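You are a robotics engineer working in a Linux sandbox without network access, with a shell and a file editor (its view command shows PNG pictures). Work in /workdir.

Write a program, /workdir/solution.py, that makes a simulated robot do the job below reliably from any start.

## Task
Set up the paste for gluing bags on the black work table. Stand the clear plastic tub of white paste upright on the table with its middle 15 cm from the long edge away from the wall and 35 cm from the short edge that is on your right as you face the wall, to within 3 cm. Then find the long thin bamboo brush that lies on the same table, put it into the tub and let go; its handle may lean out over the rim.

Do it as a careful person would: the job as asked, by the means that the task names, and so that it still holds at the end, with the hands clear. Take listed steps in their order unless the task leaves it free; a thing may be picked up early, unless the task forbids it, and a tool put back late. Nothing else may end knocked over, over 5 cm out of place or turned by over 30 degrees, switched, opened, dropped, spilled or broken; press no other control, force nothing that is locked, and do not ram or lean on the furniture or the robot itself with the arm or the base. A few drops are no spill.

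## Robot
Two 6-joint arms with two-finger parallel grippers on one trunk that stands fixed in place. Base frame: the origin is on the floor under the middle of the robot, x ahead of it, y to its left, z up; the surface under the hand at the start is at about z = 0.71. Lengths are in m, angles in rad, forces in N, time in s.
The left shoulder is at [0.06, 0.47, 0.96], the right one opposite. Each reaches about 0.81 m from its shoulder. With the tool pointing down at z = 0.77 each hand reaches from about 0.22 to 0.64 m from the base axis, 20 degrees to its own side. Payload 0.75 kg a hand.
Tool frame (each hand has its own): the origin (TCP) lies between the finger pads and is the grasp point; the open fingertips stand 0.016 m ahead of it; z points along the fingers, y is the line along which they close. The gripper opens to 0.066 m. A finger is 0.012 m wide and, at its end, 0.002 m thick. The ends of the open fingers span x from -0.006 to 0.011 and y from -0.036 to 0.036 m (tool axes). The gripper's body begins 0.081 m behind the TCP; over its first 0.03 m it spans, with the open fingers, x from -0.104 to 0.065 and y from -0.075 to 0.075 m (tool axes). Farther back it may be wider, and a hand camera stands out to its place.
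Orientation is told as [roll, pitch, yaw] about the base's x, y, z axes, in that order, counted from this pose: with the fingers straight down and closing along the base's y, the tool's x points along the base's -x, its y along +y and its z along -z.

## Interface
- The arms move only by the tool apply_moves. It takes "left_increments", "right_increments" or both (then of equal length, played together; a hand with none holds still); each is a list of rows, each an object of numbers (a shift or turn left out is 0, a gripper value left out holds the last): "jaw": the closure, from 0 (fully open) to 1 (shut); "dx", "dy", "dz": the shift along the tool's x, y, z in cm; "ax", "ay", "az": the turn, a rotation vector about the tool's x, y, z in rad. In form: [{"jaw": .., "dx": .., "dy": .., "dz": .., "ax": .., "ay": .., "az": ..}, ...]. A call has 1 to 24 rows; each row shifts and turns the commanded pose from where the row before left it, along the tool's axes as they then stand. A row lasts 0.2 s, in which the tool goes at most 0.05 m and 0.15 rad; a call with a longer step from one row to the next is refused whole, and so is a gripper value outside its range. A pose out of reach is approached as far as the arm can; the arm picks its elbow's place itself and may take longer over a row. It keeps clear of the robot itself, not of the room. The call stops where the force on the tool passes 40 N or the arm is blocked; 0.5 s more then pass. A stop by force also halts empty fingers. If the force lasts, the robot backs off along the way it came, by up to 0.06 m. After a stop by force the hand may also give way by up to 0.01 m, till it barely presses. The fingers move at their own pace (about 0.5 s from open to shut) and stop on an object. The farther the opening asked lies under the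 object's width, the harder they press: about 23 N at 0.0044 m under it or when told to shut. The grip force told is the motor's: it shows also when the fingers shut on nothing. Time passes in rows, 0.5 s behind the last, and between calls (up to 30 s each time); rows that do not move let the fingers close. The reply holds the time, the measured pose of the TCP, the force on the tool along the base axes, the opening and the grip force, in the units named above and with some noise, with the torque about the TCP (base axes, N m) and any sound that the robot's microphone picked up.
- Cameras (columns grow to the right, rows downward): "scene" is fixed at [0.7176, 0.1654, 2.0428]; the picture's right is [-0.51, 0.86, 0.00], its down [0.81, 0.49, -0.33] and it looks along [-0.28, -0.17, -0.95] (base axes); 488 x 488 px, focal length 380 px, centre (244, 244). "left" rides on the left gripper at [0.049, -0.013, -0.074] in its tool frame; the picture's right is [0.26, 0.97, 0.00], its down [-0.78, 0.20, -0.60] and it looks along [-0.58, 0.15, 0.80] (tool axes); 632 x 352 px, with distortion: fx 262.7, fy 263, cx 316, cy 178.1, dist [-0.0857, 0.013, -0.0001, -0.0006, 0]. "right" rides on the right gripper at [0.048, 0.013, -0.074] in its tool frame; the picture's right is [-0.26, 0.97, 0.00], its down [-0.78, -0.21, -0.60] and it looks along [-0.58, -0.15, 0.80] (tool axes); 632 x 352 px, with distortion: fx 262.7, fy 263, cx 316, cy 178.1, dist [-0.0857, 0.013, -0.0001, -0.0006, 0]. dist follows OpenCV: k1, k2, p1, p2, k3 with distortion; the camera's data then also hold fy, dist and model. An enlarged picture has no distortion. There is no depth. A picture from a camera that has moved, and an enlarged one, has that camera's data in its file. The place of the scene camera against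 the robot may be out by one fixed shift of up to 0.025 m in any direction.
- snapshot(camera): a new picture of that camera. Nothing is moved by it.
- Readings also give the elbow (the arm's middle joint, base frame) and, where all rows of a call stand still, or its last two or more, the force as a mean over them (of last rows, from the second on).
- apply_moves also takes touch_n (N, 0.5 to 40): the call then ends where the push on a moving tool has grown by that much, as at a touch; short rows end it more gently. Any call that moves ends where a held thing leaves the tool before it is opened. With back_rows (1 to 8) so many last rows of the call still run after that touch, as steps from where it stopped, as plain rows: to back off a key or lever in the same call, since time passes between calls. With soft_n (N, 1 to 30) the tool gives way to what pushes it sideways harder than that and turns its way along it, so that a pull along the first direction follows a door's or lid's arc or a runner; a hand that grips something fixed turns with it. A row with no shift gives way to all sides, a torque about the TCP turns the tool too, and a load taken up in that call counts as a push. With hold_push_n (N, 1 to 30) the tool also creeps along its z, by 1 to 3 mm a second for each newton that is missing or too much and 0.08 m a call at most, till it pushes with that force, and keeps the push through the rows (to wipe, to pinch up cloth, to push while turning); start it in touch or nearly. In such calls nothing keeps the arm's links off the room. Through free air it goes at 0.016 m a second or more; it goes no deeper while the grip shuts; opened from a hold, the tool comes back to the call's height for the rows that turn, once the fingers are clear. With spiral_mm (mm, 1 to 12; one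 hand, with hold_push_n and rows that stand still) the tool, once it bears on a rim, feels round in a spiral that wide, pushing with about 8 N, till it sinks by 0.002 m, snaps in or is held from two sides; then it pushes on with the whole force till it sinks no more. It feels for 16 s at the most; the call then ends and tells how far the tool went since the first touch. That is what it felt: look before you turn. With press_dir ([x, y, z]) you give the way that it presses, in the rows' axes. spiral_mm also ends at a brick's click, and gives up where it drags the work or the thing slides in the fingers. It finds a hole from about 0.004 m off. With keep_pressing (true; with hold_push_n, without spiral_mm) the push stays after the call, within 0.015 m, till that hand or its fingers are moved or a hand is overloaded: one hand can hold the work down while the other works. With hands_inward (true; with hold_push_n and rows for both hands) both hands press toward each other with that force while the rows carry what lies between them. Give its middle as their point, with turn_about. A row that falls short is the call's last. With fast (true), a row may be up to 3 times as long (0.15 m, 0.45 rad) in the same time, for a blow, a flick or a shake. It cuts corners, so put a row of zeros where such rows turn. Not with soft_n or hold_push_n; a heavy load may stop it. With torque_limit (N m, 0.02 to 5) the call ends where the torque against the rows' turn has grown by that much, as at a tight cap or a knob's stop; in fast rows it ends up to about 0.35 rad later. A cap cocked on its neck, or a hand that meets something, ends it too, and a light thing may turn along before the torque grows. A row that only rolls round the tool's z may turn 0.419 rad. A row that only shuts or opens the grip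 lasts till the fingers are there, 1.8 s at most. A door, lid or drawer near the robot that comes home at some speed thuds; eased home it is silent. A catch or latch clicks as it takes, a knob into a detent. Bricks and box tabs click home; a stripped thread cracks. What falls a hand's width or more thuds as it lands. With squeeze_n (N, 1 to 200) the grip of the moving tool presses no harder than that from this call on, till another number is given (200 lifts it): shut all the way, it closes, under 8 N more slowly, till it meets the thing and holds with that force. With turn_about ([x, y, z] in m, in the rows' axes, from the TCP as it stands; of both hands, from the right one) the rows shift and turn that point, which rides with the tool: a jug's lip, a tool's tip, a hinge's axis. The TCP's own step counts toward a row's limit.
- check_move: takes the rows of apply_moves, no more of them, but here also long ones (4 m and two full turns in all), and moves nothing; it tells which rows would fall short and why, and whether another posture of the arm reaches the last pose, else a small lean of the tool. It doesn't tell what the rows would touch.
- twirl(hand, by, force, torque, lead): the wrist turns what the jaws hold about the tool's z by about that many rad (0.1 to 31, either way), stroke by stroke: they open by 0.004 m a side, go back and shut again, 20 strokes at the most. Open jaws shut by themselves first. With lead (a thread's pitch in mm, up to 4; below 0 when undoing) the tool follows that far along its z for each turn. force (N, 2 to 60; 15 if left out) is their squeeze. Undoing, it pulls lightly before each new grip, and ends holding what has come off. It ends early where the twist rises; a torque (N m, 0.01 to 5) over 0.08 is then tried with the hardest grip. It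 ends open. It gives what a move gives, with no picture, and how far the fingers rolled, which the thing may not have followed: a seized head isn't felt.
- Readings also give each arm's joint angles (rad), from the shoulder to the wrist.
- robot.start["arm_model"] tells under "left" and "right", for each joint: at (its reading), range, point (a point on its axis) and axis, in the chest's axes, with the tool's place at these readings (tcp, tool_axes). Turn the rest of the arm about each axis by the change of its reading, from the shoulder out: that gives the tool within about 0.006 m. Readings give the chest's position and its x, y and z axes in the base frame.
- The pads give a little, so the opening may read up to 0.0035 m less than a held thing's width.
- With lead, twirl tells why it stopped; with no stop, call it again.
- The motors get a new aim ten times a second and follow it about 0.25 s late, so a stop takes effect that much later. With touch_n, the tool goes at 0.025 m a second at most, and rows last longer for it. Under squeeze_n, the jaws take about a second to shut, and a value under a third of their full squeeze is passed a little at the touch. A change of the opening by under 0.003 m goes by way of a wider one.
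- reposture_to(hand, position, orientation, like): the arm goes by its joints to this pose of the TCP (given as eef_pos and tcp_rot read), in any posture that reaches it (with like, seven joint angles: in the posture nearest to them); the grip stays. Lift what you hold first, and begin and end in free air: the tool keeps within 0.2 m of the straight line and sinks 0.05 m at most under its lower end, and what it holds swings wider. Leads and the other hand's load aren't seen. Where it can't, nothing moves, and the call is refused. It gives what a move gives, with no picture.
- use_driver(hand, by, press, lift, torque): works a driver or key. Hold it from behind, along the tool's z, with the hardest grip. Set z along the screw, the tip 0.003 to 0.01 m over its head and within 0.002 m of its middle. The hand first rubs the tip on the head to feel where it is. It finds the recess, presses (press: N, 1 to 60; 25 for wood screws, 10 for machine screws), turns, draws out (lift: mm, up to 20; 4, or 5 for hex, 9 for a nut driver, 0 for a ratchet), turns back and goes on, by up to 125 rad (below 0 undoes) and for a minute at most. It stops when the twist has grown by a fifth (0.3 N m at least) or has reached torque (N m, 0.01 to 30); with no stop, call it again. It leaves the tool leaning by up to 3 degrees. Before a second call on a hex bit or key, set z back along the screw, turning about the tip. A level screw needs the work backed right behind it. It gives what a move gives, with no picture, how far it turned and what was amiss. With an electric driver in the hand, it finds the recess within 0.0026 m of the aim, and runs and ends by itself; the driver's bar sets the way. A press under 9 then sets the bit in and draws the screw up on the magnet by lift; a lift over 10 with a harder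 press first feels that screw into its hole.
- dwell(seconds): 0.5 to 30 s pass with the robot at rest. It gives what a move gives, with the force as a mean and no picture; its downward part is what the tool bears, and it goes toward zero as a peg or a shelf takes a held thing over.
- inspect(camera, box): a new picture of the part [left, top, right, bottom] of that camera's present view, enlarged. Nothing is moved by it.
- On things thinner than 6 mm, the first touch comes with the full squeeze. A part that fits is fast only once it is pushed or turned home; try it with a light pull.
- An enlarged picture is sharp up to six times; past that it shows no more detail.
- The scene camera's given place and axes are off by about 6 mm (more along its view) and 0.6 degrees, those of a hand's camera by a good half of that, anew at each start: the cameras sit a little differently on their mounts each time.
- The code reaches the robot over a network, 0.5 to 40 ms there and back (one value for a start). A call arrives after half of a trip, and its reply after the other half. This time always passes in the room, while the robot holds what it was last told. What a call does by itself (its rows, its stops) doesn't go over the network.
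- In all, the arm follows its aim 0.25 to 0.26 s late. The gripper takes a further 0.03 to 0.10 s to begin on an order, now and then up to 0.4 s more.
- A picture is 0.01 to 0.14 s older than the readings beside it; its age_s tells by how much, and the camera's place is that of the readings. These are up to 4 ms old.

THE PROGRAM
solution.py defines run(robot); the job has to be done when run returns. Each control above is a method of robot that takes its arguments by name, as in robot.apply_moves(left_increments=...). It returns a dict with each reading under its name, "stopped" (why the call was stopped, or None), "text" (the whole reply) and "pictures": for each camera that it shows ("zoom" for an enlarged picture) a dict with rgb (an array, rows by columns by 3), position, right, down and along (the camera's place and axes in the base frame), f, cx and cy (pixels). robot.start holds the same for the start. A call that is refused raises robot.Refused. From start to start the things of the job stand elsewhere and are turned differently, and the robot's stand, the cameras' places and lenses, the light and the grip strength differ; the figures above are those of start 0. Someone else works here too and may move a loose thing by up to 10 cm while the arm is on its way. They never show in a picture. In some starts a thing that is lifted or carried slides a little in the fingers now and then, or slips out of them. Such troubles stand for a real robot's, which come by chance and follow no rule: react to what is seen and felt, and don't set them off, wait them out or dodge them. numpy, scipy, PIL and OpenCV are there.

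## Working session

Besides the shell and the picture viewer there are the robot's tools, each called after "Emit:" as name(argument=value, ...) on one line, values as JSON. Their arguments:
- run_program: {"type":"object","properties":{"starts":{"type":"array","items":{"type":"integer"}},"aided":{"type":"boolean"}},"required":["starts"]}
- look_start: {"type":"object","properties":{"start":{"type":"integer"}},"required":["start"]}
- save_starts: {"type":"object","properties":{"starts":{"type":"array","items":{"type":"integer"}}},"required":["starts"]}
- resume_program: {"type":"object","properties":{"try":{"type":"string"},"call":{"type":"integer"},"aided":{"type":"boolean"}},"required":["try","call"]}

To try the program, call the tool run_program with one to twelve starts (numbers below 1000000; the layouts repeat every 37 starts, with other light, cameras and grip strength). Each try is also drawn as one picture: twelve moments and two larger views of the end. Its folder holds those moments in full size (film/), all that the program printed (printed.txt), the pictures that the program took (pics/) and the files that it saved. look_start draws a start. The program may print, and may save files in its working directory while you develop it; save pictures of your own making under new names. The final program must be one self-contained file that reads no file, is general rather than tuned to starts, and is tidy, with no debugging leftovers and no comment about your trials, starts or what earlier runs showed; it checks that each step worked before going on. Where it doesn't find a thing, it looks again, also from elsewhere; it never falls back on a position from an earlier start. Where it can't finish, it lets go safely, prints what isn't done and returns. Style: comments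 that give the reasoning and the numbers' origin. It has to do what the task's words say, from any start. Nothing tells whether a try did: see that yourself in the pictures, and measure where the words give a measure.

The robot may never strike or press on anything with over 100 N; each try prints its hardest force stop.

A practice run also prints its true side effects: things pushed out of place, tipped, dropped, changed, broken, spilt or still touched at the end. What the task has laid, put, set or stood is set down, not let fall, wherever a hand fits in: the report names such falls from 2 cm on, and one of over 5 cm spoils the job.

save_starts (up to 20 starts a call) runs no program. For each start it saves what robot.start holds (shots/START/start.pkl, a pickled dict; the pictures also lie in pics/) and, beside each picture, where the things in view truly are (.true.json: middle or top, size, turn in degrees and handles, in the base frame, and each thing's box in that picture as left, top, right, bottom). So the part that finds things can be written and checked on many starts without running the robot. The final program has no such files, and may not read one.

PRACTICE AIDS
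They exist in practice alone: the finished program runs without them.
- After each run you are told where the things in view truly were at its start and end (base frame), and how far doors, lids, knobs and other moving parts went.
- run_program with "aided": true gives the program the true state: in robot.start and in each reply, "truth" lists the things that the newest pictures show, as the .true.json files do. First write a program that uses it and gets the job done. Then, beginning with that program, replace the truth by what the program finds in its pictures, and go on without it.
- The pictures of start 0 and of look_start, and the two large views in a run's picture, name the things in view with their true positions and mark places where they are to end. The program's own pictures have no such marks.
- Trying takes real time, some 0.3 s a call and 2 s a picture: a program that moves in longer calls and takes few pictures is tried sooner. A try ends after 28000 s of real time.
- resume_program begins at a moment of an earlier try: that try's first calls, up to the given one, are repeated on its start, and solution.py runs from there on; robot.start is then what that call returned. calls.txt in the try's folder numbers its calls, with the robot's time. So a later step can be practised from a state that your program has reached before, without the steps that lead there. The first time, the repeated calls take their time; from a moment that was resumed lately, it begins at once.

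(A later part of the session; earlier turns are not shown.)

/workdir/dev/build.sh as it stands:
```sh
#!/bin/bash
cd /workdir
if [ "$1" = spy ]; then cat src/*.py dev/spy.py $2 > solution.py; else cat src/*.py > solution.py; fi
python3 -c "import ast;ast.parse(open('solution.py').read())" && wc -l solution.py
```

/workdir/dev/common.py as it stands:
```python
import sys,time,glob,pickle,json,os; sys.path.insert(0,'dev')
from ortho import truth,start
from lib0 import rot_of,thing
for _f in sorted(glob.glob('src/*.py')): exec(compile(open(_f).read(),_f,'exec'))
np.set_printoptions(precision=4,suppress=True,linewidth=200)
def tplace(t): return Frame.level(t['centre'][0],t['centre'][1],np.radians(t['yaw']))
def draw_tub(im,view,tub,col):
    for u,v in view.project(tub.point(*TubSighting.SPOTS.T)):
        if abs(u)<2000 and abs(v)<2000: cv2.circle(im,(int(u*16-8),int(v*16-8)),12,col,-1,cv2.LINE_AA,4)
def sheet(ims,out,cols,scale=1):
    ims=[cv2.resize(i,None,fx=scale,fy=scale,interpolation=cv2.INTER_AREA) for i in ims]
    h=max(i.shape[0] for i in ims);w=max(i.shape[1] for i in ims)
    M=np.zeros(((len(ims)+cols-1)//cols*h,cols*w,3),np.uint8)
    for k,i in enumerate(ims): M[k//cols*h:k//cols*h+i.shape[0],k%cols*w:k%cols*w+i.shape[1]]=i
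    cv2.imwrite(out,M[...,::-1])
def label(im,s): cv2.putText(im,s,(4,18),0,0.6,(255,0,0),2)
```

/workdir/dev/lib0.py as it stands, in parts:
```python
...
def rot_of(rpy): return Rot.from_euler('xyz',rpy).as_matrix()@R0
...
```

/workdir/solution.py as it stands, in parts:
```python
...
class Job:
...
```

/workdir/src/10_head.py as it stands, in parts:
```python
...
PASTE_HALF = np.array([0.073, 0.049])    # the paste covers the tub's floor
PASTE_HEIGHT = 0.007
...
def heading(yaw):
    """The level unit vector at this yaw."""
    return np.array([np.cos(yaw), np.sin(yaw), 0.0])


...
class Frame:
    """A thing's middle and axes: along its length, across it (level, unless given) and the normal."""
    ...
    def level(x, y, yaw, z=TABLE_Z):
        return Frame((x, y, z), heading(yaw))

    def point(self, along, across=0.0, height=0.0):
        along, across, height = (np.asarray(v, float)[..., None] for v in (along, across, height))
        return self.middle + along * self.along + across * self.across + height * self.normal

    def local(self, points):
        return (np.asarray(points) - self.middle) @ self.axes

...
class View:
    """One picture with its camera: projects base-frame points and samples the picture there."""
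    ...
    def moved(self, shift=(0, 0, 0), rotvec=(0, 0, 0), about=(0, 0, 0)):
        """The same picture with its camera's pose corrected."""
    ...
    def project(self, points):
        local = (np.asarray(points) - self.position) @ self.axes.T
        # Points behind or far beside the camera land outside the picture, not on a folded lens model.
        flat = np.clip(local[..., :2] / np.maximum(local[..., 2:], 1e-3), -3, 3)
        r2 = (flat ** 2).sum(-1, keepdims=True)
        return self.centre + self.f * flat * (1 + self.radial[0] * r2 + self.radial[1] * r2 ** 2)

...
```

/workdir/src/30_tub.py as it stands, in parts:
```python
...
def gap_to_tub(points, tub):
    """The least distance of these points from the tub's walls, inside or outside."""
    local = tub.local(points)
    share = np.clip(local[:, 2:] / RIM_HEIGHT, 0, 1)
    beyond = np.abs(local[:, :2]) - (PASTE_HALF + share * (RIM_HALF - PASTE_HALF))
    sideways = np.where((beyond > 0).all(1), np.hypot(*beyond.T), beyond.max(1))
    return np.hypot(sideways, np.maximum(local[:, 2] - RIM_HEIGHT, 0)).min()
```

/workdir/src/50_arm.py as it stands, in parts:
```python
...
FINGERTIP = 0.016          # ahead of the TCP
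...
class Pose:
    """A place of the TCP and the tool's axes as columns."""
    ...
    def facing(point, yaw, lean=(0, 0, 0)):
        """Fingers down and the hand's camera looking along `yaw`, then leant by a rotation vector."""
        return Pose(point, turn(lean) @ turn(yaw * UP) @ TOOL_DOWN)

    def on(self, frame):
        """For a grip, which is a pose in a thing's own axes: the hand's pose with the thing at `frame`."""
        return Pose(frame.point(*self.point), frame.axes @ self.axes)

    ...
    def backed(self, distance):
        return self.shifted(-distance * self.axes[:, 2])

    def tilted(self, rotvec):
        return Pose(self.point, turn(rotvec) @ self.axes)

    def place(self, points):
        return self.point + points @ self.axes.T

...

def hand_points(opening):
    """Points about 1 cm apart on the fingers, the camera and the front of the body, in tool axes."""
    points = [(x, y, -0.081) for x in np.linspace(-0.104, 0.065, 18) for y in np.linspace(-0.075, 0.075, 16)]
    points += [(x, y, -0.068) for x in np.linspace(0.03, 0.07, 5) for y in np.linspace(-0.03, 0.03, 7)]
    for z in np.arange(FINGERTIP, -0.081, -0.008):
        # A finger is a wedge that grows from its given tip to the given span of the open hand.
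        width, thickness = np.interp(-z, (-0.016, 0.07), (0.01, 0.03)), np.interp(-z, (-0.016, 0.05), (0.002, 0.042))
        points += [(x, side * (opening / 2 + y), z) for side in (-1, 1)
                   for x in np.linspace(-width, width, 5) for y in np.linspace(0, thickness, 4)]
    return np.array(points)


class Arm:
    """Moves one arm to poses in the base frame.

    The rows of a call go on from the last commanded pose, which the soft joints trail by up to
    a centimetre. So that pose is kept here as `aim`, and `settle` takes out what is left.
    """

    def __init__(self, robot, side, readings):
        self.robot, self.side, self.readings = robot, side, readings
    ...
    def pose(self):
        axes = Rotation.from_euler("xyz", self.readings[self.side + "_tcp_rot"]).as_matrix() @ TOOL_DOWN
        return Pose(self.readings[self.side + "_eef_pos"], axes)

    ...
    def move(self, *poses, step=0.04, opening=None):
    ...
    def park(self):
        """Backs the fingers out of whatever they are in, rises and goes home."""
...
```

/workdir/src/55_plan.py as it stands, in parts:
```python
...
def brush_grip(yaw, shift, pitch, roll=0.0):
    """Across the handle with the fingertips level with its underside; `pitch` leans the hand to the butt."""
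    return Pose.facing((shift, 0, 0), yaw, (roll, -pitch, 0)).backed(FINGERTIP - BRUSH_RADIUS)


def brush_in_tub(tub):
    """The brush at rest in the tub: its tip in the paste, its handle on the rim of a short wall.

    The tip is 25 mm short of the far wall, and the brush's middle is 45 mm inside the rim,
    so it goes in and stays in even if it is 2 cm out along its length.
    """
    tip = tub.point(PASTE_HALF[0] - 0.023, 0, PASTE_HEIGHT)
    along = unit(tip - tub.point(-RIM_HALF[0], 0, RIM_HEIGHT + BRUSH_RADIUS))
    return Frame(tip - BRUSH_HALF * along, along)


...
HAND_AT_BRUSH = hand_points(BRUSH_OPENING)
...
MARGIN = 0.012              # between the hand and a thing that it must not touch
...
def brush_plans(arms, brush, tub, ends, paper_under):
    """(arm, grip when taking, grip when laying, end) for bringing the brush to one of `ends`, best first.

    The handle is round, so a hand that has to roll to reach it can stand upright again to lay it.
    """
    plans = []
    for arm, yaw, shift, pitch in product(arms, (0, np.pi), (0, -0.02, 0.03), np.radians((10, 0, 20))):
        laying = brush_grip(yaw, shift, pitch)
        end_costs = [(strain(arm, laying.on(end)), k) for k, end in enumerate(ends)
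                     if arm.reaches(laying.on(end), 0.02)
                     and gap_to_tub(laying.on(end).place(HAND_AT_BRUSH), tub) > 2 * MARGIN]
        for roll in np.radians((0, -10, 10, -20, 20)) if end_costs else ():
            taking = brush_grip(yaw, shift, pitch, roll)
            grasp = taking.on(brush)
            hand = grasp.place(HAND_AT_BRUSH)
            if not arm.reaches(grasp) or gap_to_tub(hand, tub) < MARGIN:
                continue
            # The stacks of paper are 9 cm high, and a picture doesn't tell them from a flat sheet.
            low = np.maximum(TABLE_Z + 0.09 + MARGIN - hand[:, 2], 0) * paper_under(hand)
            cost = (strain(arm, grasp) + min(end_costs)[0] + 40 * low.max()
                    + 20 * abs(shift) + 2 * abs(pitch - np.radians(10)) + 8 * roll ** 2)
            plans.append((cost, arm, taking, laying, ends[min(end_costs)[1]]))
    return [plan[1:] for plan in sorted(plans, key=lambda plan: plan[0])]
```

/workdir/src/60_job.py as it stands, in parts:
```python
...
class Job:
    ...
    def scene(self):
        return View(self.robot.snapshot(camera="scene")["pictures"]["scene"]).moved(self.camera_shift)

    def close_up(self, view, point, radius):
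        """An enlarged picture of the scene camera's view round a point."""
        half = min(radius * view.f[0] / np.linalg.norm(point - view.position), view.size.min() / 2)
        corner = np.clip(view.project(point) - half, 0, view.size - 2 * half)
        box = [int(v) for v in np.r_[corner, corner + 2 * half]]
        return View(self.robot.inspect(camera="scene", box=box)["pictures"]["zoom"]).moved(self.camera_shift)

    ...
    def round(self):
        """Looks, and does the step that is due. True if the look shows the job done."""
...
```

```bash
        if arm.pose.point[2] < ABOVE_ALL - 0.02:
            arm.move(arm.drawn_in(arm.aim.shifted((ABOVE_ALL - arm.aim.point[2]) * UP)), step=0.02)
            self.check_hold(arm, HANDLE, "brush")
        arm.move(pose, step=0.03)
        self.check_hold(arm, HANDLE, "brush")

    def set_down_brush(self, arm, pose):
        """Lowers the brush the last bit in a loose grip, and lets go.

        The hand's slope is only known to some degrees. Held with 3 N, the brush turns between the
        pads till it bears at both ends; held fast, its handle would tip the light tub.
        """
        arm.grip(0, squeeze=3)
        arm.settle(pose)
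        self.check_hold(arm, HANDLE, "brush")
        arm.grip(0.03)

    def lay_aside(self, arm, grip, tub):
        ends = [grip.on(end) for end in self.places_aside() if arm.reaches(grip.on(end))]
        if not ends:
            raise Trouble("there's no place in reach to lay the brush")
        end = max(ends, key=lambda e: min(gap_to_tub(e.place(HAND_AT_BRUSH), tub), 0.1) - 0.01 * strain(arm, e))
        self.carry_brush(arm, end.shifted((ABOVE_ALL - end.point[2]) * UP))
        arm.move(end.shifted(0.025 * UP), step=0.02)
        self.set_down_brush(arm, end.shifted(0.003 * UP))

    def lay_in_tub(self, arm, grip, tub):
        def pose(tub, tilt, height):
            # 5 degrees steeper than it will rest, so that the tip and not the handle touches first.
            return grip.on(brush_in_tub(tub)).tilted(np.radians(5) * tub.across - tilt).shifted(height * UP)

        self.carry_brush(arm, arm.drawn_in(pose(tub, 0, 0.11)))
        seen, tilt = self.see_tub(arm, tub, 0.03)
        arm.settle(pose(seen, tilt, 0.085), tolerance=0.008)
        seen, tilt = self.see_tub(arm, seen, 0.02)
        arm.settle(pose(seen, tilt, 0.035), tolerance=0.005)
        self.check_hold(arm, HANDLE, "brush")
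        seen, _ = self.see_tub(arm, seen, 0.02)
        self.set_down_brush(arm, pose(seen, tilt, 0.002))
        self.brush_laid = True

    def move_brush(self, brush, tub, plans, into_tub):
        arm, grip, end, shift = self.take_brush(brush, plans)
        tub = tub.shifted(shift).towards(end.along)
        try:
            if into_tub:
                self.lay_in_tub(arm, grip, tub)
        finally:
            if HANDLE[0] < arm.opening < HANDLE[1]:
                self.lay_aside(arm, grip, tub)

    @staticmethod
    def check_hold(arm, openings, name):
        if not openings[0] < arm.opening < openings[1]:
            raise Trouble(f"the {name} isn't in the {arm.side} hand")

    # ---- The rounds ----

    def round(self):
        """Looks, and does the step that is due. True if the look shows the job done."""
        tub, brush = self.survey()
        placed = tub.shifted((self.goal.middle - tub.middle) * (1, 1, 0))
        miss = np.linalg.norm(placed.middle - tub.middle)
        inside = brush is not None and lies_in(brush, tub)
        # Aim for half the tolerance; but a tub within it by more than the 5 mm of measuring is left
        # alone once the brush is in, or if three moves have come no nearer.
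        if miss > (GOAL_TOLERANCE - 0.006 if inside or self.tub_moves >= 3 else GOAL_TOLERANCE / 2):
            self.missing = "the tub isn't at its place" + ("" if inside else ", and the brush isn't in it")
            in_the_way = brush and not inside and (
                min(gap_to_tub(brush_points(brush), t) for t in (tub, placed)) < 2 * MARGIN
                or not self.plans(brush, placed))
            plans = in_the_way and self.plans(brush, tub, self.places_aside())
            if plans:
                self.move_brush(brush, tub, plans, into_tub=False)
            else:
                self.move_tub(tub, brush, self.goal)
            return False
        if inside and self.brush_laid:
            print(f"Done: the tub stands {1000 * miss:.0f} mm from its place, with the brush in it.")
            return True
        self.missing = "the brush isn't laid in the tub"
        if brush is None:
            raise Trouble("the brush can't be found")
        plans = self.plans(brush, tub)
        away = tub.shifted(0.1 * np.sign((tub.middle - brush.middle) @ self.table.along) * self.table.along)
        if not plans and not inside and self.plans(brush, away, self.places_aside()):
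            self.move_tub(tub, brush, away)     # the brush is too near to it for the hand
        else:
            self.move_brush(brush, tub, plans, into_tub=True)
        return False


def first(results):
    return next(filter(None, results), None)


def around(frame, step):
    """The frame and eight more round it."""
    return [frame.shifted((x, y, 0)) for x in (0, -step, step) for y in (0, -step, step)]


def run(robot):
    job = Job(robot)
    for _ in range(ROUNDS):
        try:
            if job.round():
                return
        except (Trouble, robot.Refused) as trouble:
            print(f"Looking again: {trouble}.")
    for arm in job.arms:
        try:
            arm.park()
        except Trouble as trouble:
            print(f"Not parked: {trouble}.")
    print(f"Not done: {job.missing}.")
EOF
cat > dev/t_plan.py <<'EOF'
exec(open('dev/common.py').read())
class R:
    pass
for i in range(37):
    s=start(i);T=truth(i);tb=T['black work table'];r=R();r.start=s
    j=Job(r);j.table=Frame.level(*tb['top'][:2],np.radians(tb['yaw']))
    C=pickle.load(open('dev/tables.pkl','rb'));m,yaw,dz=C[i]
    v=View(s['pictures']['scene']).moved(np.r_[(j.table.middle-m)[:2],dz]);j.paper=v,whiteness(v,j.table,TABLE_HALF)
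    tub=tplace(T['clear paste tub']);b=T['bamboo paste brush'];brush=Frame(b['centre'],heading(np.radians(b['yaw'])))
    t0=time.time()
    P=tub_plans(j.arms,tub,brush,j.goal)
    a,g=P[0];e=farthest_leg(a,g,tub,j.goal)
    out=f"{i:2d} {a.side[0]} wall {(g.on(tub).point-tub.middle)[:2].round(2)} slack {a.slack(g.on(tub)):.3f} {a.slack(g.on(e)):.3f} tw {a.twist(g.on(tub)):.1f} {a.twist(g.on(e)):.1f} left {np.linalg.norm(e.middle-j.goal.middle):.3f} |"
    placed=tub.shifted(j.goal.middle-tub.middle)
    P=j.plans(brush,placed)
    if not P: out+=' ASIDE';P=j.plans(brush,tub,j.places_aside())
    if P:
        a,tk,ly,end=P[0];l,y=tk.lean_and_yaw()
        out+=f" {a.side[0]} yaw{np.degrees(y):4.0f} sh {(tk.point+tk.axes[:,2]*0.0103)[0]:.2f} p{-np.degrees(l[1]):3.0f} r{np.degrees(l[0]):3.0f} slack {a.slack(tk.on(brush)):.3f} {a.slack(brush_look(tk.on(brush),brush)):.3f} {a.slack(ly.on(end)):.3f} tw {a.twist(tk.on(brush)):.1f} {a.twist(ly.on(end)):.1f} end{np.degrees(end.yaw):4.0f} n{len(P)}"
    print(out,round(time.time()-t0,1))
EOF
python3 dev/t_plan.py
```

```text
 0 l wall [0.   0.09] slack 0.214 0.042 tw 0.4 0.9 left 0.000 | r yaw  -0 sh 0.03 p 10 r-10 slack 0.138 0.089 0.130 tw -2.6 0.8 end  90 n21 0.0
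 1 l wall [0.   0.09] slack 0.137 0.082 tw 0.5 0.7 left 0.000 | ASIDE r yaw 180 sh 0.00 p 10 r  0 slack 0.137 0.047 0.117 tw 2.3 -0.4 end-180 n72 0.1
 2 r wall [ 0.   -0.09] slack 0.143 0.201 tw -0.8 -0.5 left 0.000 | r yaw 180 sh 0.03 p 10 r  0 slack 0.141 0.271 0.108 tw -0.3 0.7 end -90 n10 0.0
 3 r wall [ 0.   -0.09] slack 0.120 0.201 tw -1.0 -0.5 left 0.000 | r yaw  -0 sh 0.03 p 10 r-10 slack 0.071 0.048 0.095 tw 1.5 0.7 end  90 n11 0.0
 4 l wall [0.   0.09] slack 0.241 0.080 tw 0.1 0.9 left 0.000 | r yaw 180 sh 0.03 p  0 r  0 slack 0.136 0.145 0.128 tw 1.6 0.8 end -90 n24 0.1
 5 l wall [0.   0.09] slack 0.224 0.116 tw 0.6 0.8 left 0.000 | r yaw   0 sh 0.03 p 10 r 10 slack 0.123 0.247 0.057 tw 0.1 0.7 end  90 n10 0.1
 6 l wall [0.   0.09] slack 0.240 0.081 tw 0.2 0.9 left 0.000 | r yaw   0 sh 0.03 p 20 r-10 slack 0.058 0.041 0.123 tw 1.5 0.8 end  90 n9 0.0
 7 r wall [ 0.   -0.09] slack 0.049 0.219 tw -0.9 -0.4 left 0.000 | r yaw  -0 sh 0.03 p 10 r-10 slack 0.176 0.151 0.131 tw 1.7 0.8 end  90 n24 0.0
 8 r wall [ 0.   -0.09] slack 0.119 0.201 tw -1.0 -0.5 left 0.000 | r yaw 180 sh 0.03 p  0 r-20 slack 0.192 0.261 0.128 tw -0.5 0.8 end -90 n4 0.0
 9 r wall [ 0.   -0.09] slack 0.079 0.181 tw -0.8 -0.4 left 0.000 | r yaw 180 sh 0.03 p  0 r-20 slack 0.125 0.217 0.123 tw -0.1 0.9 end -90 n1 0.0
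10 l wall [-0.04  0.04] slack 0.124 0.077 tw 1.2 1.8 left 0.000 | r yaw 180 sh 0.03 p 10 r-10 slack 0.206 0.204 0.066 tw -1.6 -0.1 end-135 n7 0.0
11 l wall [0.   0.09] slack 0.242 0.080 tw 0.3 0.9 left 0.000 | r yaw  -0 sh 0.03 p 10 r-10 slack 0.055 0.053 0.095 tw 1.3 0.7 end  90 n14 0.0
12 r wall [ 0.   -0.09] slack 0.091 0.201 tw -1.0 -0.5 left 0.000 | r yaw 180 sh 0.03 p  0 r  0 slack 0.136 0.228 0.128 tw -0.4 0.8 end -90 n12 0.0
13 l wall [0.   0.09] slack 0.241 0.081 tw 0.1 0.9 left 0.000 | r yaw 180 sh 0.03 p 10 r  0 slack 0.105 0.021 0.108 tw 2.6 0.7 end -90 n21 0.0
14 r wall [ 0.   -0.09] slack 0.098 0.201 tw -0.9 -0.5 left 0.000 | r yaw  -0 sh 0.03 p 20 r 10 slack 0.159 0.269 0.123 tw 0.4 0.8 end  90 n10 0.0
15 r wall [ 0.   -0.09] slack 0.077 0.163 tw -0.7 -0.5 left 0.000 | r yaw 180 sh 0.03 p 10 r  0 slack 0.077 0.203 0.073 tw -0.2 0.8 end -90 n15 0.0
16 l wall [0.   0.09] slack 0.237 0.048 tw 0.1 0.8 left 0.000 | r yaw 180 sh 0.03 p 10 r  0 slack 0.166 0.297 0.074 tw -0.2 0.8 end -90 n15 0.0
17 l wall [0.   0.09] slack 0.217 0.081 tw 0.5 0.9 left 0.000 | r yaw  -0 sh 0.03 p 10 r-10 slack 0.068 0.035 0.096 tw 1.6 0.7 end  90 n13 0.0
18 r wall [ 0.   -0.09] slack 0.114 0.201 tw -1.0 -0.5 left 0.000 | r yaw 180 sh 0.03 p 10 r  0 slack 0.054 0.066 0.108 tw 1.5 0.7 end -90 n18 0.0
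19 l wall [0.   0.09] slack 0.230 0.048 tw 0.3 0.8 left 0.000 | r yaw 180 sh 0.03 p 10 r  0 slack 0.120 0.253 0.073 tw -0.1 0.8 end -90 n15 0.0
20 r wall [ 0.   -0.09] slack 0.142 0.219 tw -0.8 -0.4 left 0.000 | r yaw 180 sh 0.03 p 10 r  0 slack 0.211 0.175 0.143 tw 2.4 0.8 end -90 n19 0.0
21 r wall [ 0.   -0.09] slack 0.041 0.181 tw -1.0 -0.4 left 0.000 | r yaw   0 sh 0.03 p 10 r 10 slack 0.111 0.238 0.095 tw 0.4 0.9 end  90 n11 0.0
22 r wall [ 0.   -0.09] slack 0.121 0.201 tw -0.8 -0.5 left 0.000 | r yaw 180 sh 0.03 p  0 r  0 slack 0.168 0.265 0.128 tw 0.4 0.8 end -90 n17 0.0
23 l wall [0.   0.09] slack 0.234 0.042 tw 0.2 0.9 left 0.000 | r yaw 180 sh 0.03 p 10 r-10 slack 0.144 0.192 0.142 tw -0.9 0.8 end -90 n23 0.0
24 l wall [0.   0.09] slack 0.240 0.080 tw 0.5 0.9 left 0.000 | r yaw 180 sh 0.03 p 10 r 10 slack 0.070 0.087 0.108 tw 1.1 0.7 end -90 n15 0.0
25 r wall [ 0.   -0.09] slack 0.146 0.201 tw -0.8 -0.5 left 0.000 | r yaw   0 sh 0.03 p 10 r  0 slack 0.069 0.125 0.095 tw 1.1 0.7 end  90 n14 0.0
26 r wall [ 0.   -0.09] slack 0.103 0.201 tw -0.9 -0.5 left 0.000 | r yaw  -0 sh 0.03 p 10 r-10 slack 0.051 0.051 0.095 tw 1.3 0.7 end  90 n14 0.0
27 l wall [0.   0.09] slack 0.242 0.116 tw 0.3 0.8 left 0.000 | r yaw 180 sh 0.03 p 10 r-10 slack 0.049 0.156 0.071 tw -0.3 0.7 end -90 n5 0.0
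28 l wall [0.   0.09] slack 0.238 0.080 tw 0.2 0.9 left 0.000 | r yaw 180 sh 0.03 p 10 r  0 slack 0.177 0.293 0.108 tw -0.6 0.7 end -90 n24 0.0
29 l wall [0.   0.09] slack 0.227 0.080 tw 0.0 0.9 left 0.000 | r yaw 180 sh 0.03 p  0 r  0 slack 0.196 0.295 0.128 tw -0.3 0.8 end -90 n8 0.0
30 r wall [ 0.   -0.09] slack 0.118 0.181 tw -0.8 -0.4 left 0.000 | r yaw  -0 sh 0.03 p 10 r-10 slack 0.067 0.063 0.095 tw 1.3 0.9 end  90 n12 0.0
31 r wall [ 0.   -0.09] slack 0.131 0.201 tw -0.8 -0.5 left 0.000 | r yaw   0 sh 0.03 p 10 r 10 slack 0.145 0.267 0.095 tw -0.0 0.7 end  90 n10 0.0
32 l wall [0.   0.09] slack 0.207 0.026 tw 0.2 0.8 left 0.019 | r yaw 180 sh 0.03 p 10 r  0 slack 0.136 0.071 0.106 tw -2.3 0.9 end -90 n20 0.0
33 l wall [0.   0.09] slack 0.186 0.116 tw 0.5 0.8 left 0.000 | r yaw 180 sh 0.03 p 10 r 10 slack 0.038 0.025 0.071 tw -2.0 0.7 end -90 n20 0.0
34 l wall [0.   0.09] slack 0.228 0.080 tw 0.3 0.9 left 0.000 | r yaw   0 sh 0.03 p 10 r  0 slack 0.173 0.289 0.095 tw -0.4 0.7 end  90 n3 0.0
35 r wall [ 0.   -0.09] slack 0.109 0.218 tw -0.9 -0.4 left 0.000 | r yaw   0 sh 0.03 p 10 r 10 slack 0.143 0.269 0.131 tw 0.1 0.8 end  90 n8 0.0
36 r wall [ 0.   -0.09] slack 0.130 0.218 tw -0.8 -0.4 left 0.000 | r yaw 180 sh 0.03 p 10 r-10 slack 0.157 0.281 0.142 tw -0.2 0.8 end -90 n6 0.0
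```

```bash
cd /workdir && cat > dev/e3.py <<'EOF'
def _run(robot):
    j=Job(robot)
    for a in j.arms: a.park()
    a=j.arms[1]
    for yaw in (0.6,0.6+np.pi/2):
        a.move(Pose.facing((0.52,-0.12,1.08),yaw,np.radians(-80)*heading(0.6+np.pi/2)),opening=0.034)
        v=j.scene(); j.close_up(v,a.pose.backed(0.06).point,0.14)
    a.park()
EOF
dev/build.sh spy dev/e3.py
```

```text
1274 solution.py
```

Emit:
run_program(starts=[0], aided=true)

```text
start 0: the program ran to its end; ended at 17 s after 10 calls; force stops 0; side effects: none; picture: runs/006_start0/film.png
truly, at the start (base frame, m): clear paste tub middle [0.402, 0.165, 0.745], turned -90.0 degrees; black work table top [0.61, 0.1, 0.71], turned -90.0 degrees; bamboo paste brush middle [0.472, -0.434, 0.715], turned -145.0 degrees; unfinished paper bag middle [0.598, -0.035, 0.712], its own corners [[0.594, -0.1, 0.716], [0.602, -0.1, 0.716], [0.703, 0.1, 0.711], [0.493, 0.1, 0.711]], 85% lying open
truly, at the end (base frame, m): clear paste tub middle [0.402, 0.165, 0.745], turned -90.0 degrees; black work table top [0.61, 0.1, 0.71], turned -90.0 degrees; bamboo paste brush middle [0.472, -0.434, 0.715], turned -145.0 degrees
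#0 start | T [0.402, 0.165, 0.745] y-90 t0 z0.71 | B [0.472, -0.434, 0.715] y-145 t0 z0.709
#10 apply t=17.0 r [0.1229, -0.2179, 1.0206] o=0.066 F=[3.0, 7.4, 2.7]
```

```bash
cd /workdir && cat runs/006_start0/trace.txt | cut -c1-150; wc -l src/*; cat > dev/q.py <<'EOF'
exec(open('dev/common.py').read())
L=pickle.load(open('runs/006_start0/log.pkl','rb'))
ims=[]
for c,l in enumerate(L):
    if l[0]=='inspect':
        p=l[2]['pictures']['zoom'];v=View(p).moved((-0.005,-0.026,0.005));last=[x[2] for x in L[:c] if 'left_opening' in x[2]][-1]
        P=Pose(last['right_eef_pos'],rot_of(last['right_tcp_rot']))
        im=np.clip((p['rgb']/255.)**0.5*255,0,255).astype(np.uint8);ims.append(im.copy())
        for u,w in v.project(P.place(hand_points(0.034))): cv2.circle(im,(int(u),int(w)),1,(255,0,0),-1)
        ims.append(im)
sheet(ims,'dev/m1.png',2,0.9)
EOF
python3 dev/q.py
```

```text
#1 apply t=1.9 l [0.1203, 0.2197, 1.0189] o=0.066 F=[5.0, -9.3, 3.3]
#2 apply t=3.9 r [0.1227, -0.2164, 1.018] o=0.066 F=[2.9, 11.7, 1.4]
#3 apply t=7.7 r [0.516, -0.1207, 1.0813] o=0.0341 F=[-10.5, -6.8, 0.4]
#4 snaps scene
#5 inspe
#6 apply t=10.7 r [0.5188, -0.1209, 1.0831] o=0.0341 F=[-5.8, -4.0, 2.6]
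#7 snaps scene
#8 inspe
#9 apply t=16.1 r [0.1536, -0.2108, 1.0227] o=0.066 F=[4.7, 8.9, -0.3]
#10 apply t=17.0 r [0.1229, -0.2179, 1.0206] o=0.066 F=[3.0, 7.4, 2.7]
   10 src/05_doc.py
  184 src/10_head.py
   77 src/20_table.py
  158 src/30_tub.py
  150 src/40_brush.py
  202 src/50_arm.py
  101 src/55_plan.py
  337 src/60_job.py
 1219 total
```

View /workdir/dev/m1.png

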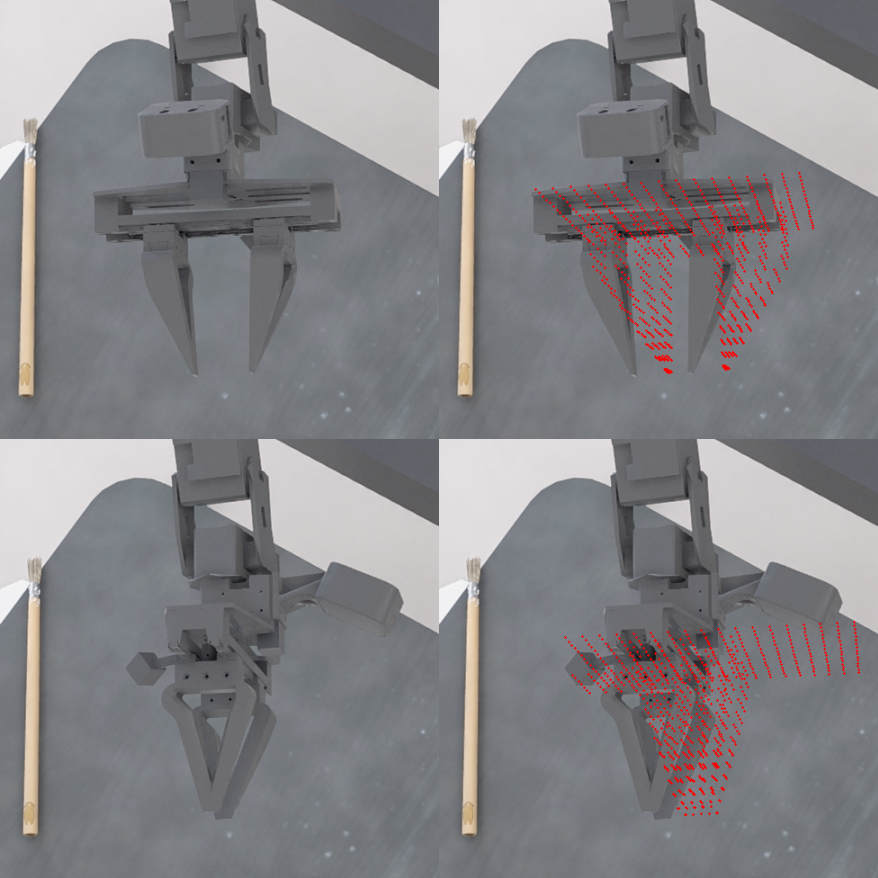

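```bash
cd /workdir && python3 - <<'EOF'
p='src/50_arm.py'; s=open(p).read()
a=s.index('def hand_points'); b=s.index('class Arm')
s=s[:a]+'''def hand_points(opening):
    """Points about 1 cm apart on the parts of the hand that come near things, in tool axes.

    The outer measures are the given ones; the shapes between them are from pictures of the hand.
    """
    def face(x_span, half_y, z):
        return [(x, y, z) for x in np.linspace(*x_span, 6) for y in np.linspace(-half_y, half_y, 15)]

    points = (face((-0.025, 0.025), 0.075, -0.081)       # the fingers' rail
              + face((0.035, 0.065), 0.025, -0.066)      # the camera
              + face((-0.104, -0.04), 0.035, -0.098))    # the box opposite to it
    for z in np.arange(FINGERTIP, -0.081, -0.008):
        width, thickness = (np.interp(-z, (-FINGERTIP, 0.055), span) for span in ((0.008, 0.028), (0.002, 0.024)))
        points += [(x, side * (opening / 2 + y), z)
                   for side in (-1, 1) for x in np.linspace(-width, width, 5) for y in (0, thickness)]
    return np.array(points)


'''+s[b:]
open(p,'w').write(s)
p='src/55_plan.py'; s=open(p).read()
s=s.replace('''    The tip is 25 mm short of the far wall, and the brush's middle is 45 mm inside the rim,
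    so it goes in and stays in even if it is 2 cm out along its length.
    """
    tip = tub.point(PASTE_HALF[0] - 0.023, 0, PASTE_HEIGHT)''','''    The tip is 18 mm short of the far wall's foot, and the brush's middle is 42 mm inside the rim,
    so it goes in and stays in even if it is 2 cm out along its length.
    """
    tip = tub.point(PASTE_HALF[0] - 0.018, 0, PASTE_HEIGHT)''')
open(p,'w').write(s)
EOF
cat > dev/q.py <<'EOF'
exec(open('dev/common.py').read())
tub=Frame.level(0,0,0);e=brush_in_tub(tub);print(tub.local(e.middle),np.degrees(e.slope))
for yaw in (0,np.pi):
  for pitch in (0,10,20):
    print(round(yaw),pitch,[ [round(1000*gap_to_tub(brush_grip(yaw,sh,np.radians(pitch)).on(e).tilted(np.radians(d)*tub.across).place(HAND_AT_BRUSH),tub)) for d in (0,5,10)] for sh in (-0.02,0,0.015,0.03,0.045)])
EOF
python3 dev/q.py
```

```text
[-0.0646  0.      0.058 ] -23.108333940658728
0 0 [[11, 10, 10], [25, 25, 25], [36, 33, 21], [35, 23, 11], [31, 21, 13]]
0 10 [[10, 10, 9], [25, 24, 24], [36, 35, 35], [42, 41, 36], [40, 39, 31]]
0 20 [[10, 9, 9], [25, 24, 23], [36, 35, 34], [43, 42, 42], [41, 41, 40]]
3 0 [[11, 10, 10], [25, 25, 25], [36, 36, 36], [39, 38, 37], [37, 36, 34]]
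3 10 [[10, 10, 9], [25, 24, 24], [36, 35, 35], [42, 41, 40], [40, 39, 38]]
3 20 [[10, 9, 9], [25, 24, 23], [36, 35, 34], [43, 42, 42], [41, 41, 40]]
```

```bash
cd /workdir && python3 - <<'EOF'
p='src/55_plan.py'; s=open(p).read()
s=s.replace("(0, -0.02, 0.03), np.radians((10, 0, 20))","(0.015, -0.005, 0.035), np.radians((10, 0, 20))")
s=s.replace("20 * abs(shift) +","20 * abs(shift - 0.015) +")
s=s.replace("tub) > 2 * MARGIN]","tub) > 1.5 * MARGIN]")
open(p,'w').write(s)
EOF
python3 dev/t_plan.py | cut -d'|' -f2 | cat -n; dev/build.sh spy
```

```text
     1	 r yaw   0 sh 0.01 p 10 r  0 slack 0.145 0.089 0.140 tw -2.6 0.8 end  90 n75 0.0
     2	 r yaw  -0 sh 0.04 p 10 r 20 slack 0.146 0.205 0.043 tw -0.6 -2.4 end -90 n4 0.0
     3	 r yaw 180 sh 0.01 p 10 r  0 slack 0.128 0.271 0.100 tw -0.3 0.7 end -90 n30 0.0
     4	 r yaw  -0 sh 0.01 p 10 r-10 slack 0.072 0.048 0.105 tw 1.5 0.7 end  90 n50 0.0
     5	 r yaw 180 sh 0.01 p 10 r  0 slack 0.134 0.145 0.100 tw 1.5 0.7 end -90 n84 0.0
     6	 r yaw   0 sh 0.01 p 10 r  0 slack 0.139 0.247 0.067 tw 0.0 0.7 end  90 n44 0.0
     7	 r yaw   0 sh 0.01 p 10 r  0 slack 0.027 0.041 0.105 tw 1.5 0.7 end  90 n44 0.0
     8	 r yaw 180 sh 0.01 p  0 r  0 slack 0.153 0.169 0.156 tw -1.5 0.9 end -90 n84 0.0
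     9	 r yaw 180 sh 0.01 p 10 r  0 slack 0.140 0.261 0.100 tw -0.6 0.7 end -90 n44 0.0
    10	 r yaw 180 sh 0.01 p 10 r-10 slack 0.080 0.217 0.099 tw -0.1 0.9 end -90 n18 0.0
    11	 r yaw  -0 sh 0.01 p 10 r-10 slack 0.206 0.217 0.061 tw 1.6 -0.1 end  45 n34 0.0
    12	 r yaw 180 sh 0.01 p 10 r-10 slack 0.059 -0.007 0.100 tw -1.8 0.7 end -90 n52 0.0
    13	 r yaw 180 sh 0.01 p 10 r  0 slack 0.091 0.228 0.100 tw -0.3 0.7 end -90 n42 0.0
    14	 r yaw 180 sh 0.01 p 10 r  0 slack 0.116 0.021 0.101 tw 2.6 0.7 end -90 n75 0.0
    15	 r yaw   0 sh 0.01 p  0 r  0 slack 0.133 0.269 0.077 tw 0.3 0.7 end  90 n44 0.0
    16	 r yaw 180 sh 0.01 p 10 r  0 slack 0.063 0.203 0.067 tw -0.2 0.8 end -90 n39 0.0
    17	 r yaw 180 sh 0.01 p 10 r  0 slack 0.154 0.297 0.067 tw -0.2 0.8 end -90 n45 0.0
    18	 r yaw 180 sh 0.01 p 10 r-10 slack 0.068 0.040 0.101 tw -1.5 0.7 end -90 n54 0.0
    19	 r yaw 180 sh 0.01 p 10 r  0 slack 0.053 0.066 0.100 tw 1.4 0.7 end -90 n62 0.0
    20	 r yaw 180 sh 0.01 p 10 r  0 slack 0.107 0.253 0.066 tw -0.1 0.8 end -90 n45 0.0
    21	 r yaw 180 sh 0.01 p 10 r  0 slack 0.214 0.175 0.136 tw 2.4 0.8 end -90 n72 0.0
    22	 r yaw   0 sh 0.01 p 10 r  0 slack 0.135 0.238 0.104 tw 0.3 0.9 end  90 n47 0.0
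    23	 r yaw 180 sh 0.01 p 10 r  0 slack 0.126 0.265 0.101 tw 0.3 0.7 end -90 n55 0.0
    24	 r yaw 180 sh 0.01 p 10 r  0 slack 0.113 0.192 0.136 tw -0.9 0.8 end -90 n88 0.0
    25	 r yaw 180 sh 0.01 p 10 r 10 slack 0.064 0.087 0.101 tw 1.1 0.7 end -90 n56 0.0
    26	 r yaw  -0 sh -0.01 p 10 r-10 slack 0.112 0.125 0.120 tw 1.1 0.8 end  90 n66 0.0
    27	 r yaw 180 sh 0.01 p 10 r-10 slack 0.055 -0.014 0.101 tw -1.9 0.7 end -90 n50 0.0
    28	 r yaw 180 sh 0.01 p  0 r  0 slack 0.058 0.156 0.087 tw -0.4 0.7 end -90 n20 0.0
    29	 r yaw 180 sh 0.01 p  0 r  0 slack 0.191 0.293 0.122 tw -0.6 0.8 end -90 n85 0.0
    30	 r yaw 180 sh 0.01 p 10 r  0 slack 0.157 0.295 0.101 tw -0.3 0.7 end -90 n29 0.0
    31	 r yaw  -0 sh 0.01 p 10 r-10 slack 0.071 0.063 0.104 tw 1.3 0.9 end  90 n52 0.0
    32	 r yaw   0 sh 0.01 p  0 r  0 slack 0.128 0.267 0.077 tw -0.1 0.7 end  90 n41 0.0
    33	 r yaw   0 sh 0.01 p 10 r 10 slack 0.119 0.219 0.104 tw 0.9 0.9 end  90 n74 0.0
    34	 r yaw 180 sh 0.01 p 10 r  0 slack 0.076 0.025 0.063 tw -2.0 0.7 end -90 n78 0.0
    35	 r yaw   0 sh 0.01 p 10 r  0 slack 0.182 0.289 0.105 tw -0.5 0.7 end  90 n29 0.0
    36	 r yaw   0 sh -0.01 p 10 r  0 slack 0.173 0.269 0.154 tw -0.0 0.8 end  90 n37 0.0
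    37	 r yaw 180 sh 0.01 p 10 r  0 slack 0.139 0.281 0.136 tw -0.3 0.8 end -90 n31 0.0
1272 solution.py
```

Emit:
run_program(starts=[0,2,11,1], aided=true)

```text
start 0: the program ran to its end; ended at 426 s after 371 calls; force stops 0; side effects: none; picture: runs/007_start0/film.png
truly, at the start (base frame, m): clear paste tub middle [0.402, 0.165, 0.745], turned -90.0 degrees; black work table top [0.61, 0.1, 0.71], turned -90.0 degrees; bamboo paste brush middle [0.472, -0.434, 0.715], turned -145.0 degrees; unfinished paper bag middle [0.598, -0.035, 0.712], its own corners [[0.594, -0.1, 0.716], [0.602, -0.1, 0.716], [0.703, 0.1, 0.711], [0.493, 0.1, 0.711]], 85% lying open
truly, at the end (base frame, m): clear paste tub middle [0.388, -0.166, 0.745], turned -99.0 degrees; black work table top [0.61, 0.1, 0.71], turned -90.0 degrees; bamboo paste brush middle [0.396, -0.117, 0.766], turned -99.0 degrees
#0 start | T [0.402, 0.165, 0.745] y-90 t0 z0.71 | B [0.472, -0.434, 0.715] y-145 t0 z0.709
Done: the tub stands 18 mm from its place, with the brush in it.

start 2: the program ran to its end; ended at 599 s after 503 calls; force stops 0; side effects: none; picture: runs/007_start2/film.png
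truly, at the start (base frame, m): clear paste tub middle [0.364, 0.035, 0.745], turned -90.0 degrees; black work table top [0.61, 0.15, 0.71], turned -90.0 degrees; bamboo paste brush middle [0.456, -0.3, 0.715], turned -172.0 degrees; unfinished paper bag middle [0.598, 0.015, 0.712], its own corners [[0.594, -0.05, 0.716], [0.602, -0.05, 0.716], [0.703, 0.15, 0.711], [0.493, 0.15, 0.711]], 85% lying open; yellow card former middle [0.598, 0.142, 0.711], turned 0.0 degrees
truly, at the end (base frame, m): clear paste tub middle [0.396, -0.106, 0.745], turned -92.0 degrees; black work table top [0.61, 0.15, 0.71], turned -90.0 degrees; bamboo paste brush middle [0.412, -0.37, 0.715], turned 180.0 degrees
#0 start | T [0.364, 0.035, 0.745] y-90 t0 z0.71 | B [0.456, -0.3, 0.715] y-172 t0 z0.709
Not done: the brush isn't laid in the tub.

start 11: the program ran to its end; ended at 80 s after 74 calls; force stops 0; side effects: none; picture: runs/007_start11/film.png
truly, at the start (base frame, m): clear paste tub middle [0.352, 0.197, 0.745], turned -90.0 degrees; black work table top [0.61, 0.15, 0.71], turned -90.0 degrees; bamboo paste brush middle [0.603, -0.303, 0.715], turned 91.0 degrees; yellow card former middle [0.598, 0.142, 0.711], turned 0.0 degrees; unfinished paper bag middle [0.598, 0.015, 0.712], its own corners [[0.594, -0.05, 0.716], [0.602, -0.05, 0.716], [0.703, 0.15, 0.711], [0.493, 0.15, 0.711]], 85% lying open
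truly, at the end (base frame, m): clear paste tub middle [0.391, -0.106, 0.745], turned -91.0 degrees; black work table top [0.61, 0.15, 0.71], turned -90.0 degrees; bamboo paste brush middle [0.389, -0.155, 0.766], turned 91.0 degrees
#0 start | T [0.352, 0.197, 0.745] y-90 t0 z0.71 | B [0.603, -0.303, 0.715] y91 t0 z0.709
Done: the tub stands 5 mm from its place, with the brush in it.

start 1: the program ran to its end; ended at 230 s after 217 calls; force stops 0; side effects: none; picture: runs/007_start1/film.png
truly, at the start (base frame, m): clear paste tub middle [0.457, 0.073, 0.745], turned -90.0 degrees; black work table top [0.66, 0.2, 0.71], turned -90.0 degrees; bamboo paste brush middle [0.431, -0.185, 0.715], turned -5.0 degrees
truly, at the end (base frame, m): clear paste tub middle [0.457, 0.073, 0.745], turned -90.0 degrees; black work table top [0.66, 0.2, 0.71], turned -90.0 degrees; bamboo paste brush middle [0.431, -0.185, 0.715], turned -5.0 degrees
#0 start | T [0.457, 0.073, 0.745] y-90 t0 z0.71 | B [0.431, -0.185, 0.715] y-5 t0 z0.709
Not done: the tub isn't at its place, and the brush isn't in it.
```

```bash
cd /workdir; for r in 0 2 1 11; do echo == $r; grep -v '^#' runs/007_start$r/trace.txt | cut -c1-150 | uniq -c; done; cat runs/007_start11/trace.txt | cut -c1-200
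```

```text
== 0
      8 Looking again: the tub isn't where it was.
      1 Done: the tub stands 18 mm from its place, with the brush in it.
== 2
     13 Looking again: the tub isn't where it was.
      1 Not done: the brush isn't laid in the tub.
== 1
     16 Looking again: the tub isn't where it was.
      1 Not done: the tub isn't at its place, and the brush isn't in it.
== 11
      1 Looking again: the brush isn't where it was.
      1 Done: the tub stands 5 mm from its place, with the brush in it.
#1 apply t=1.9 l [0.1222, 0.2179, 1.0182] o=0.066 F=[3.5, -11.5, 4.9]
#2 apply t=3.5 r [0.122, -0.2185, 1.0188] o=0.066 F=[3.3, 11.3, 5.5]
#3 snaps scene
#4 snaps scene
#5 inspe
#6 inspe
#7 check every row is in reach
#8 apply t=9.2 l [0.263, 0.2762, 0.9163] o=0.066 F=[1.2, 0.6, 7.4]
#9 snaps left
#10 apply t=11.5 l [0.3587, 0.3094, 0.8217] o=0.066 F=[-11.0, 1.8, 4.1]
#11 snaps left
#12 apply t=13.5 l [0.3632, 0.2917, 0.7712] o=0.066 F=[2.5, 0.5, 6.1]
#13 apply t=14.2 l [0.3584, 0.29, 0.7645] o=0.066 F=[4.5, 0.9, 6.4]
#14 snaps left
#15 apply t=15.7 l [0.3579, 0.2886, 0.7645] o=0.0047 F=[2.3, -0.3, 8.1]
#16 apply t=16.7 l [0.3525, 0.2928, 0.7738] o=0.0044 F=[11.3, -4.8, -12.9] | T [0.344, 0.202, 0.752] y-91 t2 z0.712
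#17 apply t=17.6 l [0.3546, 0.2913, 0.7867] o=0.0044 F=[2.5, -2.5, -11.7] | T [0.347, 0.2, 0.765] y-91 t2 z0.725
#18 apply t=21.3 l [0.3997, -0.0059, 0.796] o=0.0042 F=[-14.2, 16.4, 1.5] | T [0.39, -0.1, 0.773] y-91 t3 z0.733
#19 apply t=22.1 l [0.3991, -0.0084, 0.7897] o=0.0042 F=[-13.8, 16.5, 4.8] | T [0.389, -0.103, 0.767] y-91 t2 z0.728
#20 apply t=23.0 l [0.3993, -0.0098, 0.7694] o=0.0042 F=[-11.1, 14.0, 6.0] | T [0.389, -0.105, 0.748] y-91 t2 z0.709
#21 apply t=23.7 l [0.3999, -0.0111, 0.7678] o=0.0042 F=[-6.6, 7.8, 5.8] | T [0.39, -0.106, 0.747] y-91 t1 z0.709
#22 apply t=24.4 l [0.4003, -0.0113, 0.7675] o=0.0042 F=[0.6, 0.9, 4.7] | T [0.391, -0.106, 0.747] y-91 t1 z0.709
#23 apply t=25.2 l [0.3997, -0.0105, 0.7656] o=0.0044 F=[0.9, -1.8, 5.7] | T [0.39, -0.106, 0.746] y-91 t0 z0.71
#24 apply t=26.7 l [0.3999, -0.0103, 0.7654] o=0.0497 F=[0.3, 0.2, -0.6] | T [0.391, -0.106, 0.745] y-91 t0 z0.71
#25 apply t=28.4 l [0.3939, 0.0155, 0.8401] o=0.0497 F=[-1.6, 0.7, -8.6]
#26 apply t=30.9 l [0.1233, 0.2164, 1.0181] o=0.0658 F=[3.2, -13.4, 2.4]
#27 snaps scene
#28 inspe
#29 inspe
#30 check every row is in reach
#31 apply t=36.1 r [0.5834, -0.2077, 0.8377] o=0.066 F=[-25.3, -12.3, -1.2]
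#32 snaps right
#33 apply t=38.2 r [0.5871, -0.2853, 0.7712] o=0.0341 F=[-18.3, -5.9, 4.8] | B [0.558, -0.313, 0.715] y83 t0 z0.709
#34 snaps right | B [0.556, -0.314, 0.715] y83 t0 z0.709
#35 apply t=39.3 r [0.5904, -0.2896, 0.7422] o=0.0341 F=[-11.3, -3.3, 4.9] | B [0.529, -0.32, 0.715] y80 t0 z0.709
#36 apply t=40.0 r [0.5917, -0.2898, 0.7408] o=0.0341 F=[4.2, 1.5, 4.0]
#37 apply t=40.8 r [0.59, -0.2919, 0.7375] o=0.0341 F=[3.1, 1.5, 4.1]
#38 snaps right
Looking again: the brush isn't where it was.
#39 apply t=42.9 r [0.5736, -0.2909, 0.836] o=0.0341 F=[-0.8, -0.6, -8.9]
#40 apply t=46.0 r [0.1223, -0.2206, 1.0139] o=0.066 F=[1.0, 1.5, -8.9]
#41 snaps scene
#42 inspe
#43 inspe
#44 check every row is in reach
#45 apply t=50.9 r [0.5044, -0.4272, 0.8354] o=0.066 F=[-14.8, -0.3, -0.1]
#46 snaps right
#47 apply t=53.1 r [0.5292, -0.3164, 0.7715] o=0.0341 F=[-14.6, -5.0, 4.4]
#48 snaps right
#49 apply t=54.3 r [0.5291, -0.3117, 0.7425] o=0.0341 F=[-5.7, -2.3, 6.1]
#50 apply t=55.0 r [0.5286, -0.3113, 0.7401] o=0.0341 F=[3.4, -0.1, 5.7]
#51 apply t=55.7 r [0.526, -0.3118, 0.7382] o=0.0341 F=[2.5, 0.1, 4.3]
#52 snaps right
#53 apply t=58.3 r [0.5234, -0.3123, 0.7266] o=0.0343 F=[-10.7, -5.8, 11.7] push
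#54 apply t=59.2 r [0.521, -0.3113, 0.726] o=0.0221 F=[-13.9, -5.3, 15.0] | B [0.517, -0.317, 0.715] y81 t0 z0.709
#55 apply t=60.5 r [0.5208, -0.3113, 0.726] o=0.0218 F=[-3.7, -0.6, 7.1] push
#56 apply t=61.5 r [0.5209, -0.3107, 0.7263] o=0.0086 F=[2.8, 1.9, 5.3] | B [0.521, -0.317, 0.716] y80 t0 z0.71
#57 apply t=63.4 r [0.515, -0.3117, 0.8414] o=0.0086 F=[-0.7, 0.4, -9.5] | B [0.514, -0.319, 0.83] y80 t1 z0.824
#58 apply t=65.3 r [0.3918, -0.1581, 0.8815] o=0.0086 F=[-12.5, -15.2, -0.8] | B [0.39, -0.168, 0.873] y92 t23 z0.817
#59 snaps right
#60 apply t=66.6 r [0.3868, -0.1574, 0.858] o=0.0086 F=[-11.4, -15.2, -0.6] | B [0.384, -0.168, 0.85] y89 t28 z0.785
#61 snaps right
#62 apply t=68.3 r [0.3932, -0.1567, 0.8144] o=0.0086 F=[-3.5, -1.5, 5.6] | B [0.39, -0.167, 0.807] y90 t27 z0.742
#63 apply t=69.0 r [0.3934, -0.1575, 0.8059] o=0.0086 F=[-1.0, -0.8, 5.5] | B [0.39, -0.168, 0.798] y90 t27 z0.734
#64 snaps right
#65 apply t=70.1 r [0.3939, -0.158, 0.8042] o=0.0094 F=[3.3, 4.3, 4.6] | B [0.391, -0.168, 0.796] y90 t27 z0.733
#66 apply t=71.2 r [0.3923, -0.1621, 0.7795] o=0.0096 F=[4.6, 4.3, 7.1] | B [0.389, -0.172, 0.772] y91 t25 z0.711
#67 apply t=71.9 r [0.3924, -0.1626, 0.7763] o=0.0096 F=[0.4, -1.9, 8.8] | T [0.391, -0.106, 0.745] y-91 t0 z0.709 | B [0.389, -0.172, 0.771] y91 t25 z0.711
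#68 apply t=72.7 r [0.3923, -0.1627, 0.7734] o=0.0096 F=[3.2, 1.9, 8.3]
#69 apply t=73.6 r [0.3904, -0.1628, 0.7699] o=0.0294 F=[2.3, 2.8, 5.5] | T [0.391, -0.106, 0.745] y-91 t0 z0.71 | B [0.389, -0.155, 0.766] y91 t23 z0.711
#70 apply t=75.3 r [0.3896, -0.1476, 0.8392] o=0.0294 F=[-0.4, -1.9, -9.2]
#71 apply t=78.6 r [0.1215, -0.2202, 1.0113] o=0.0655 F=[4.4, 11.7, 1.4]
#72 snaps scene
#73 inspe
#74 inspe
Done: the tub stands 5 mm from its place, with the brush in it.
```

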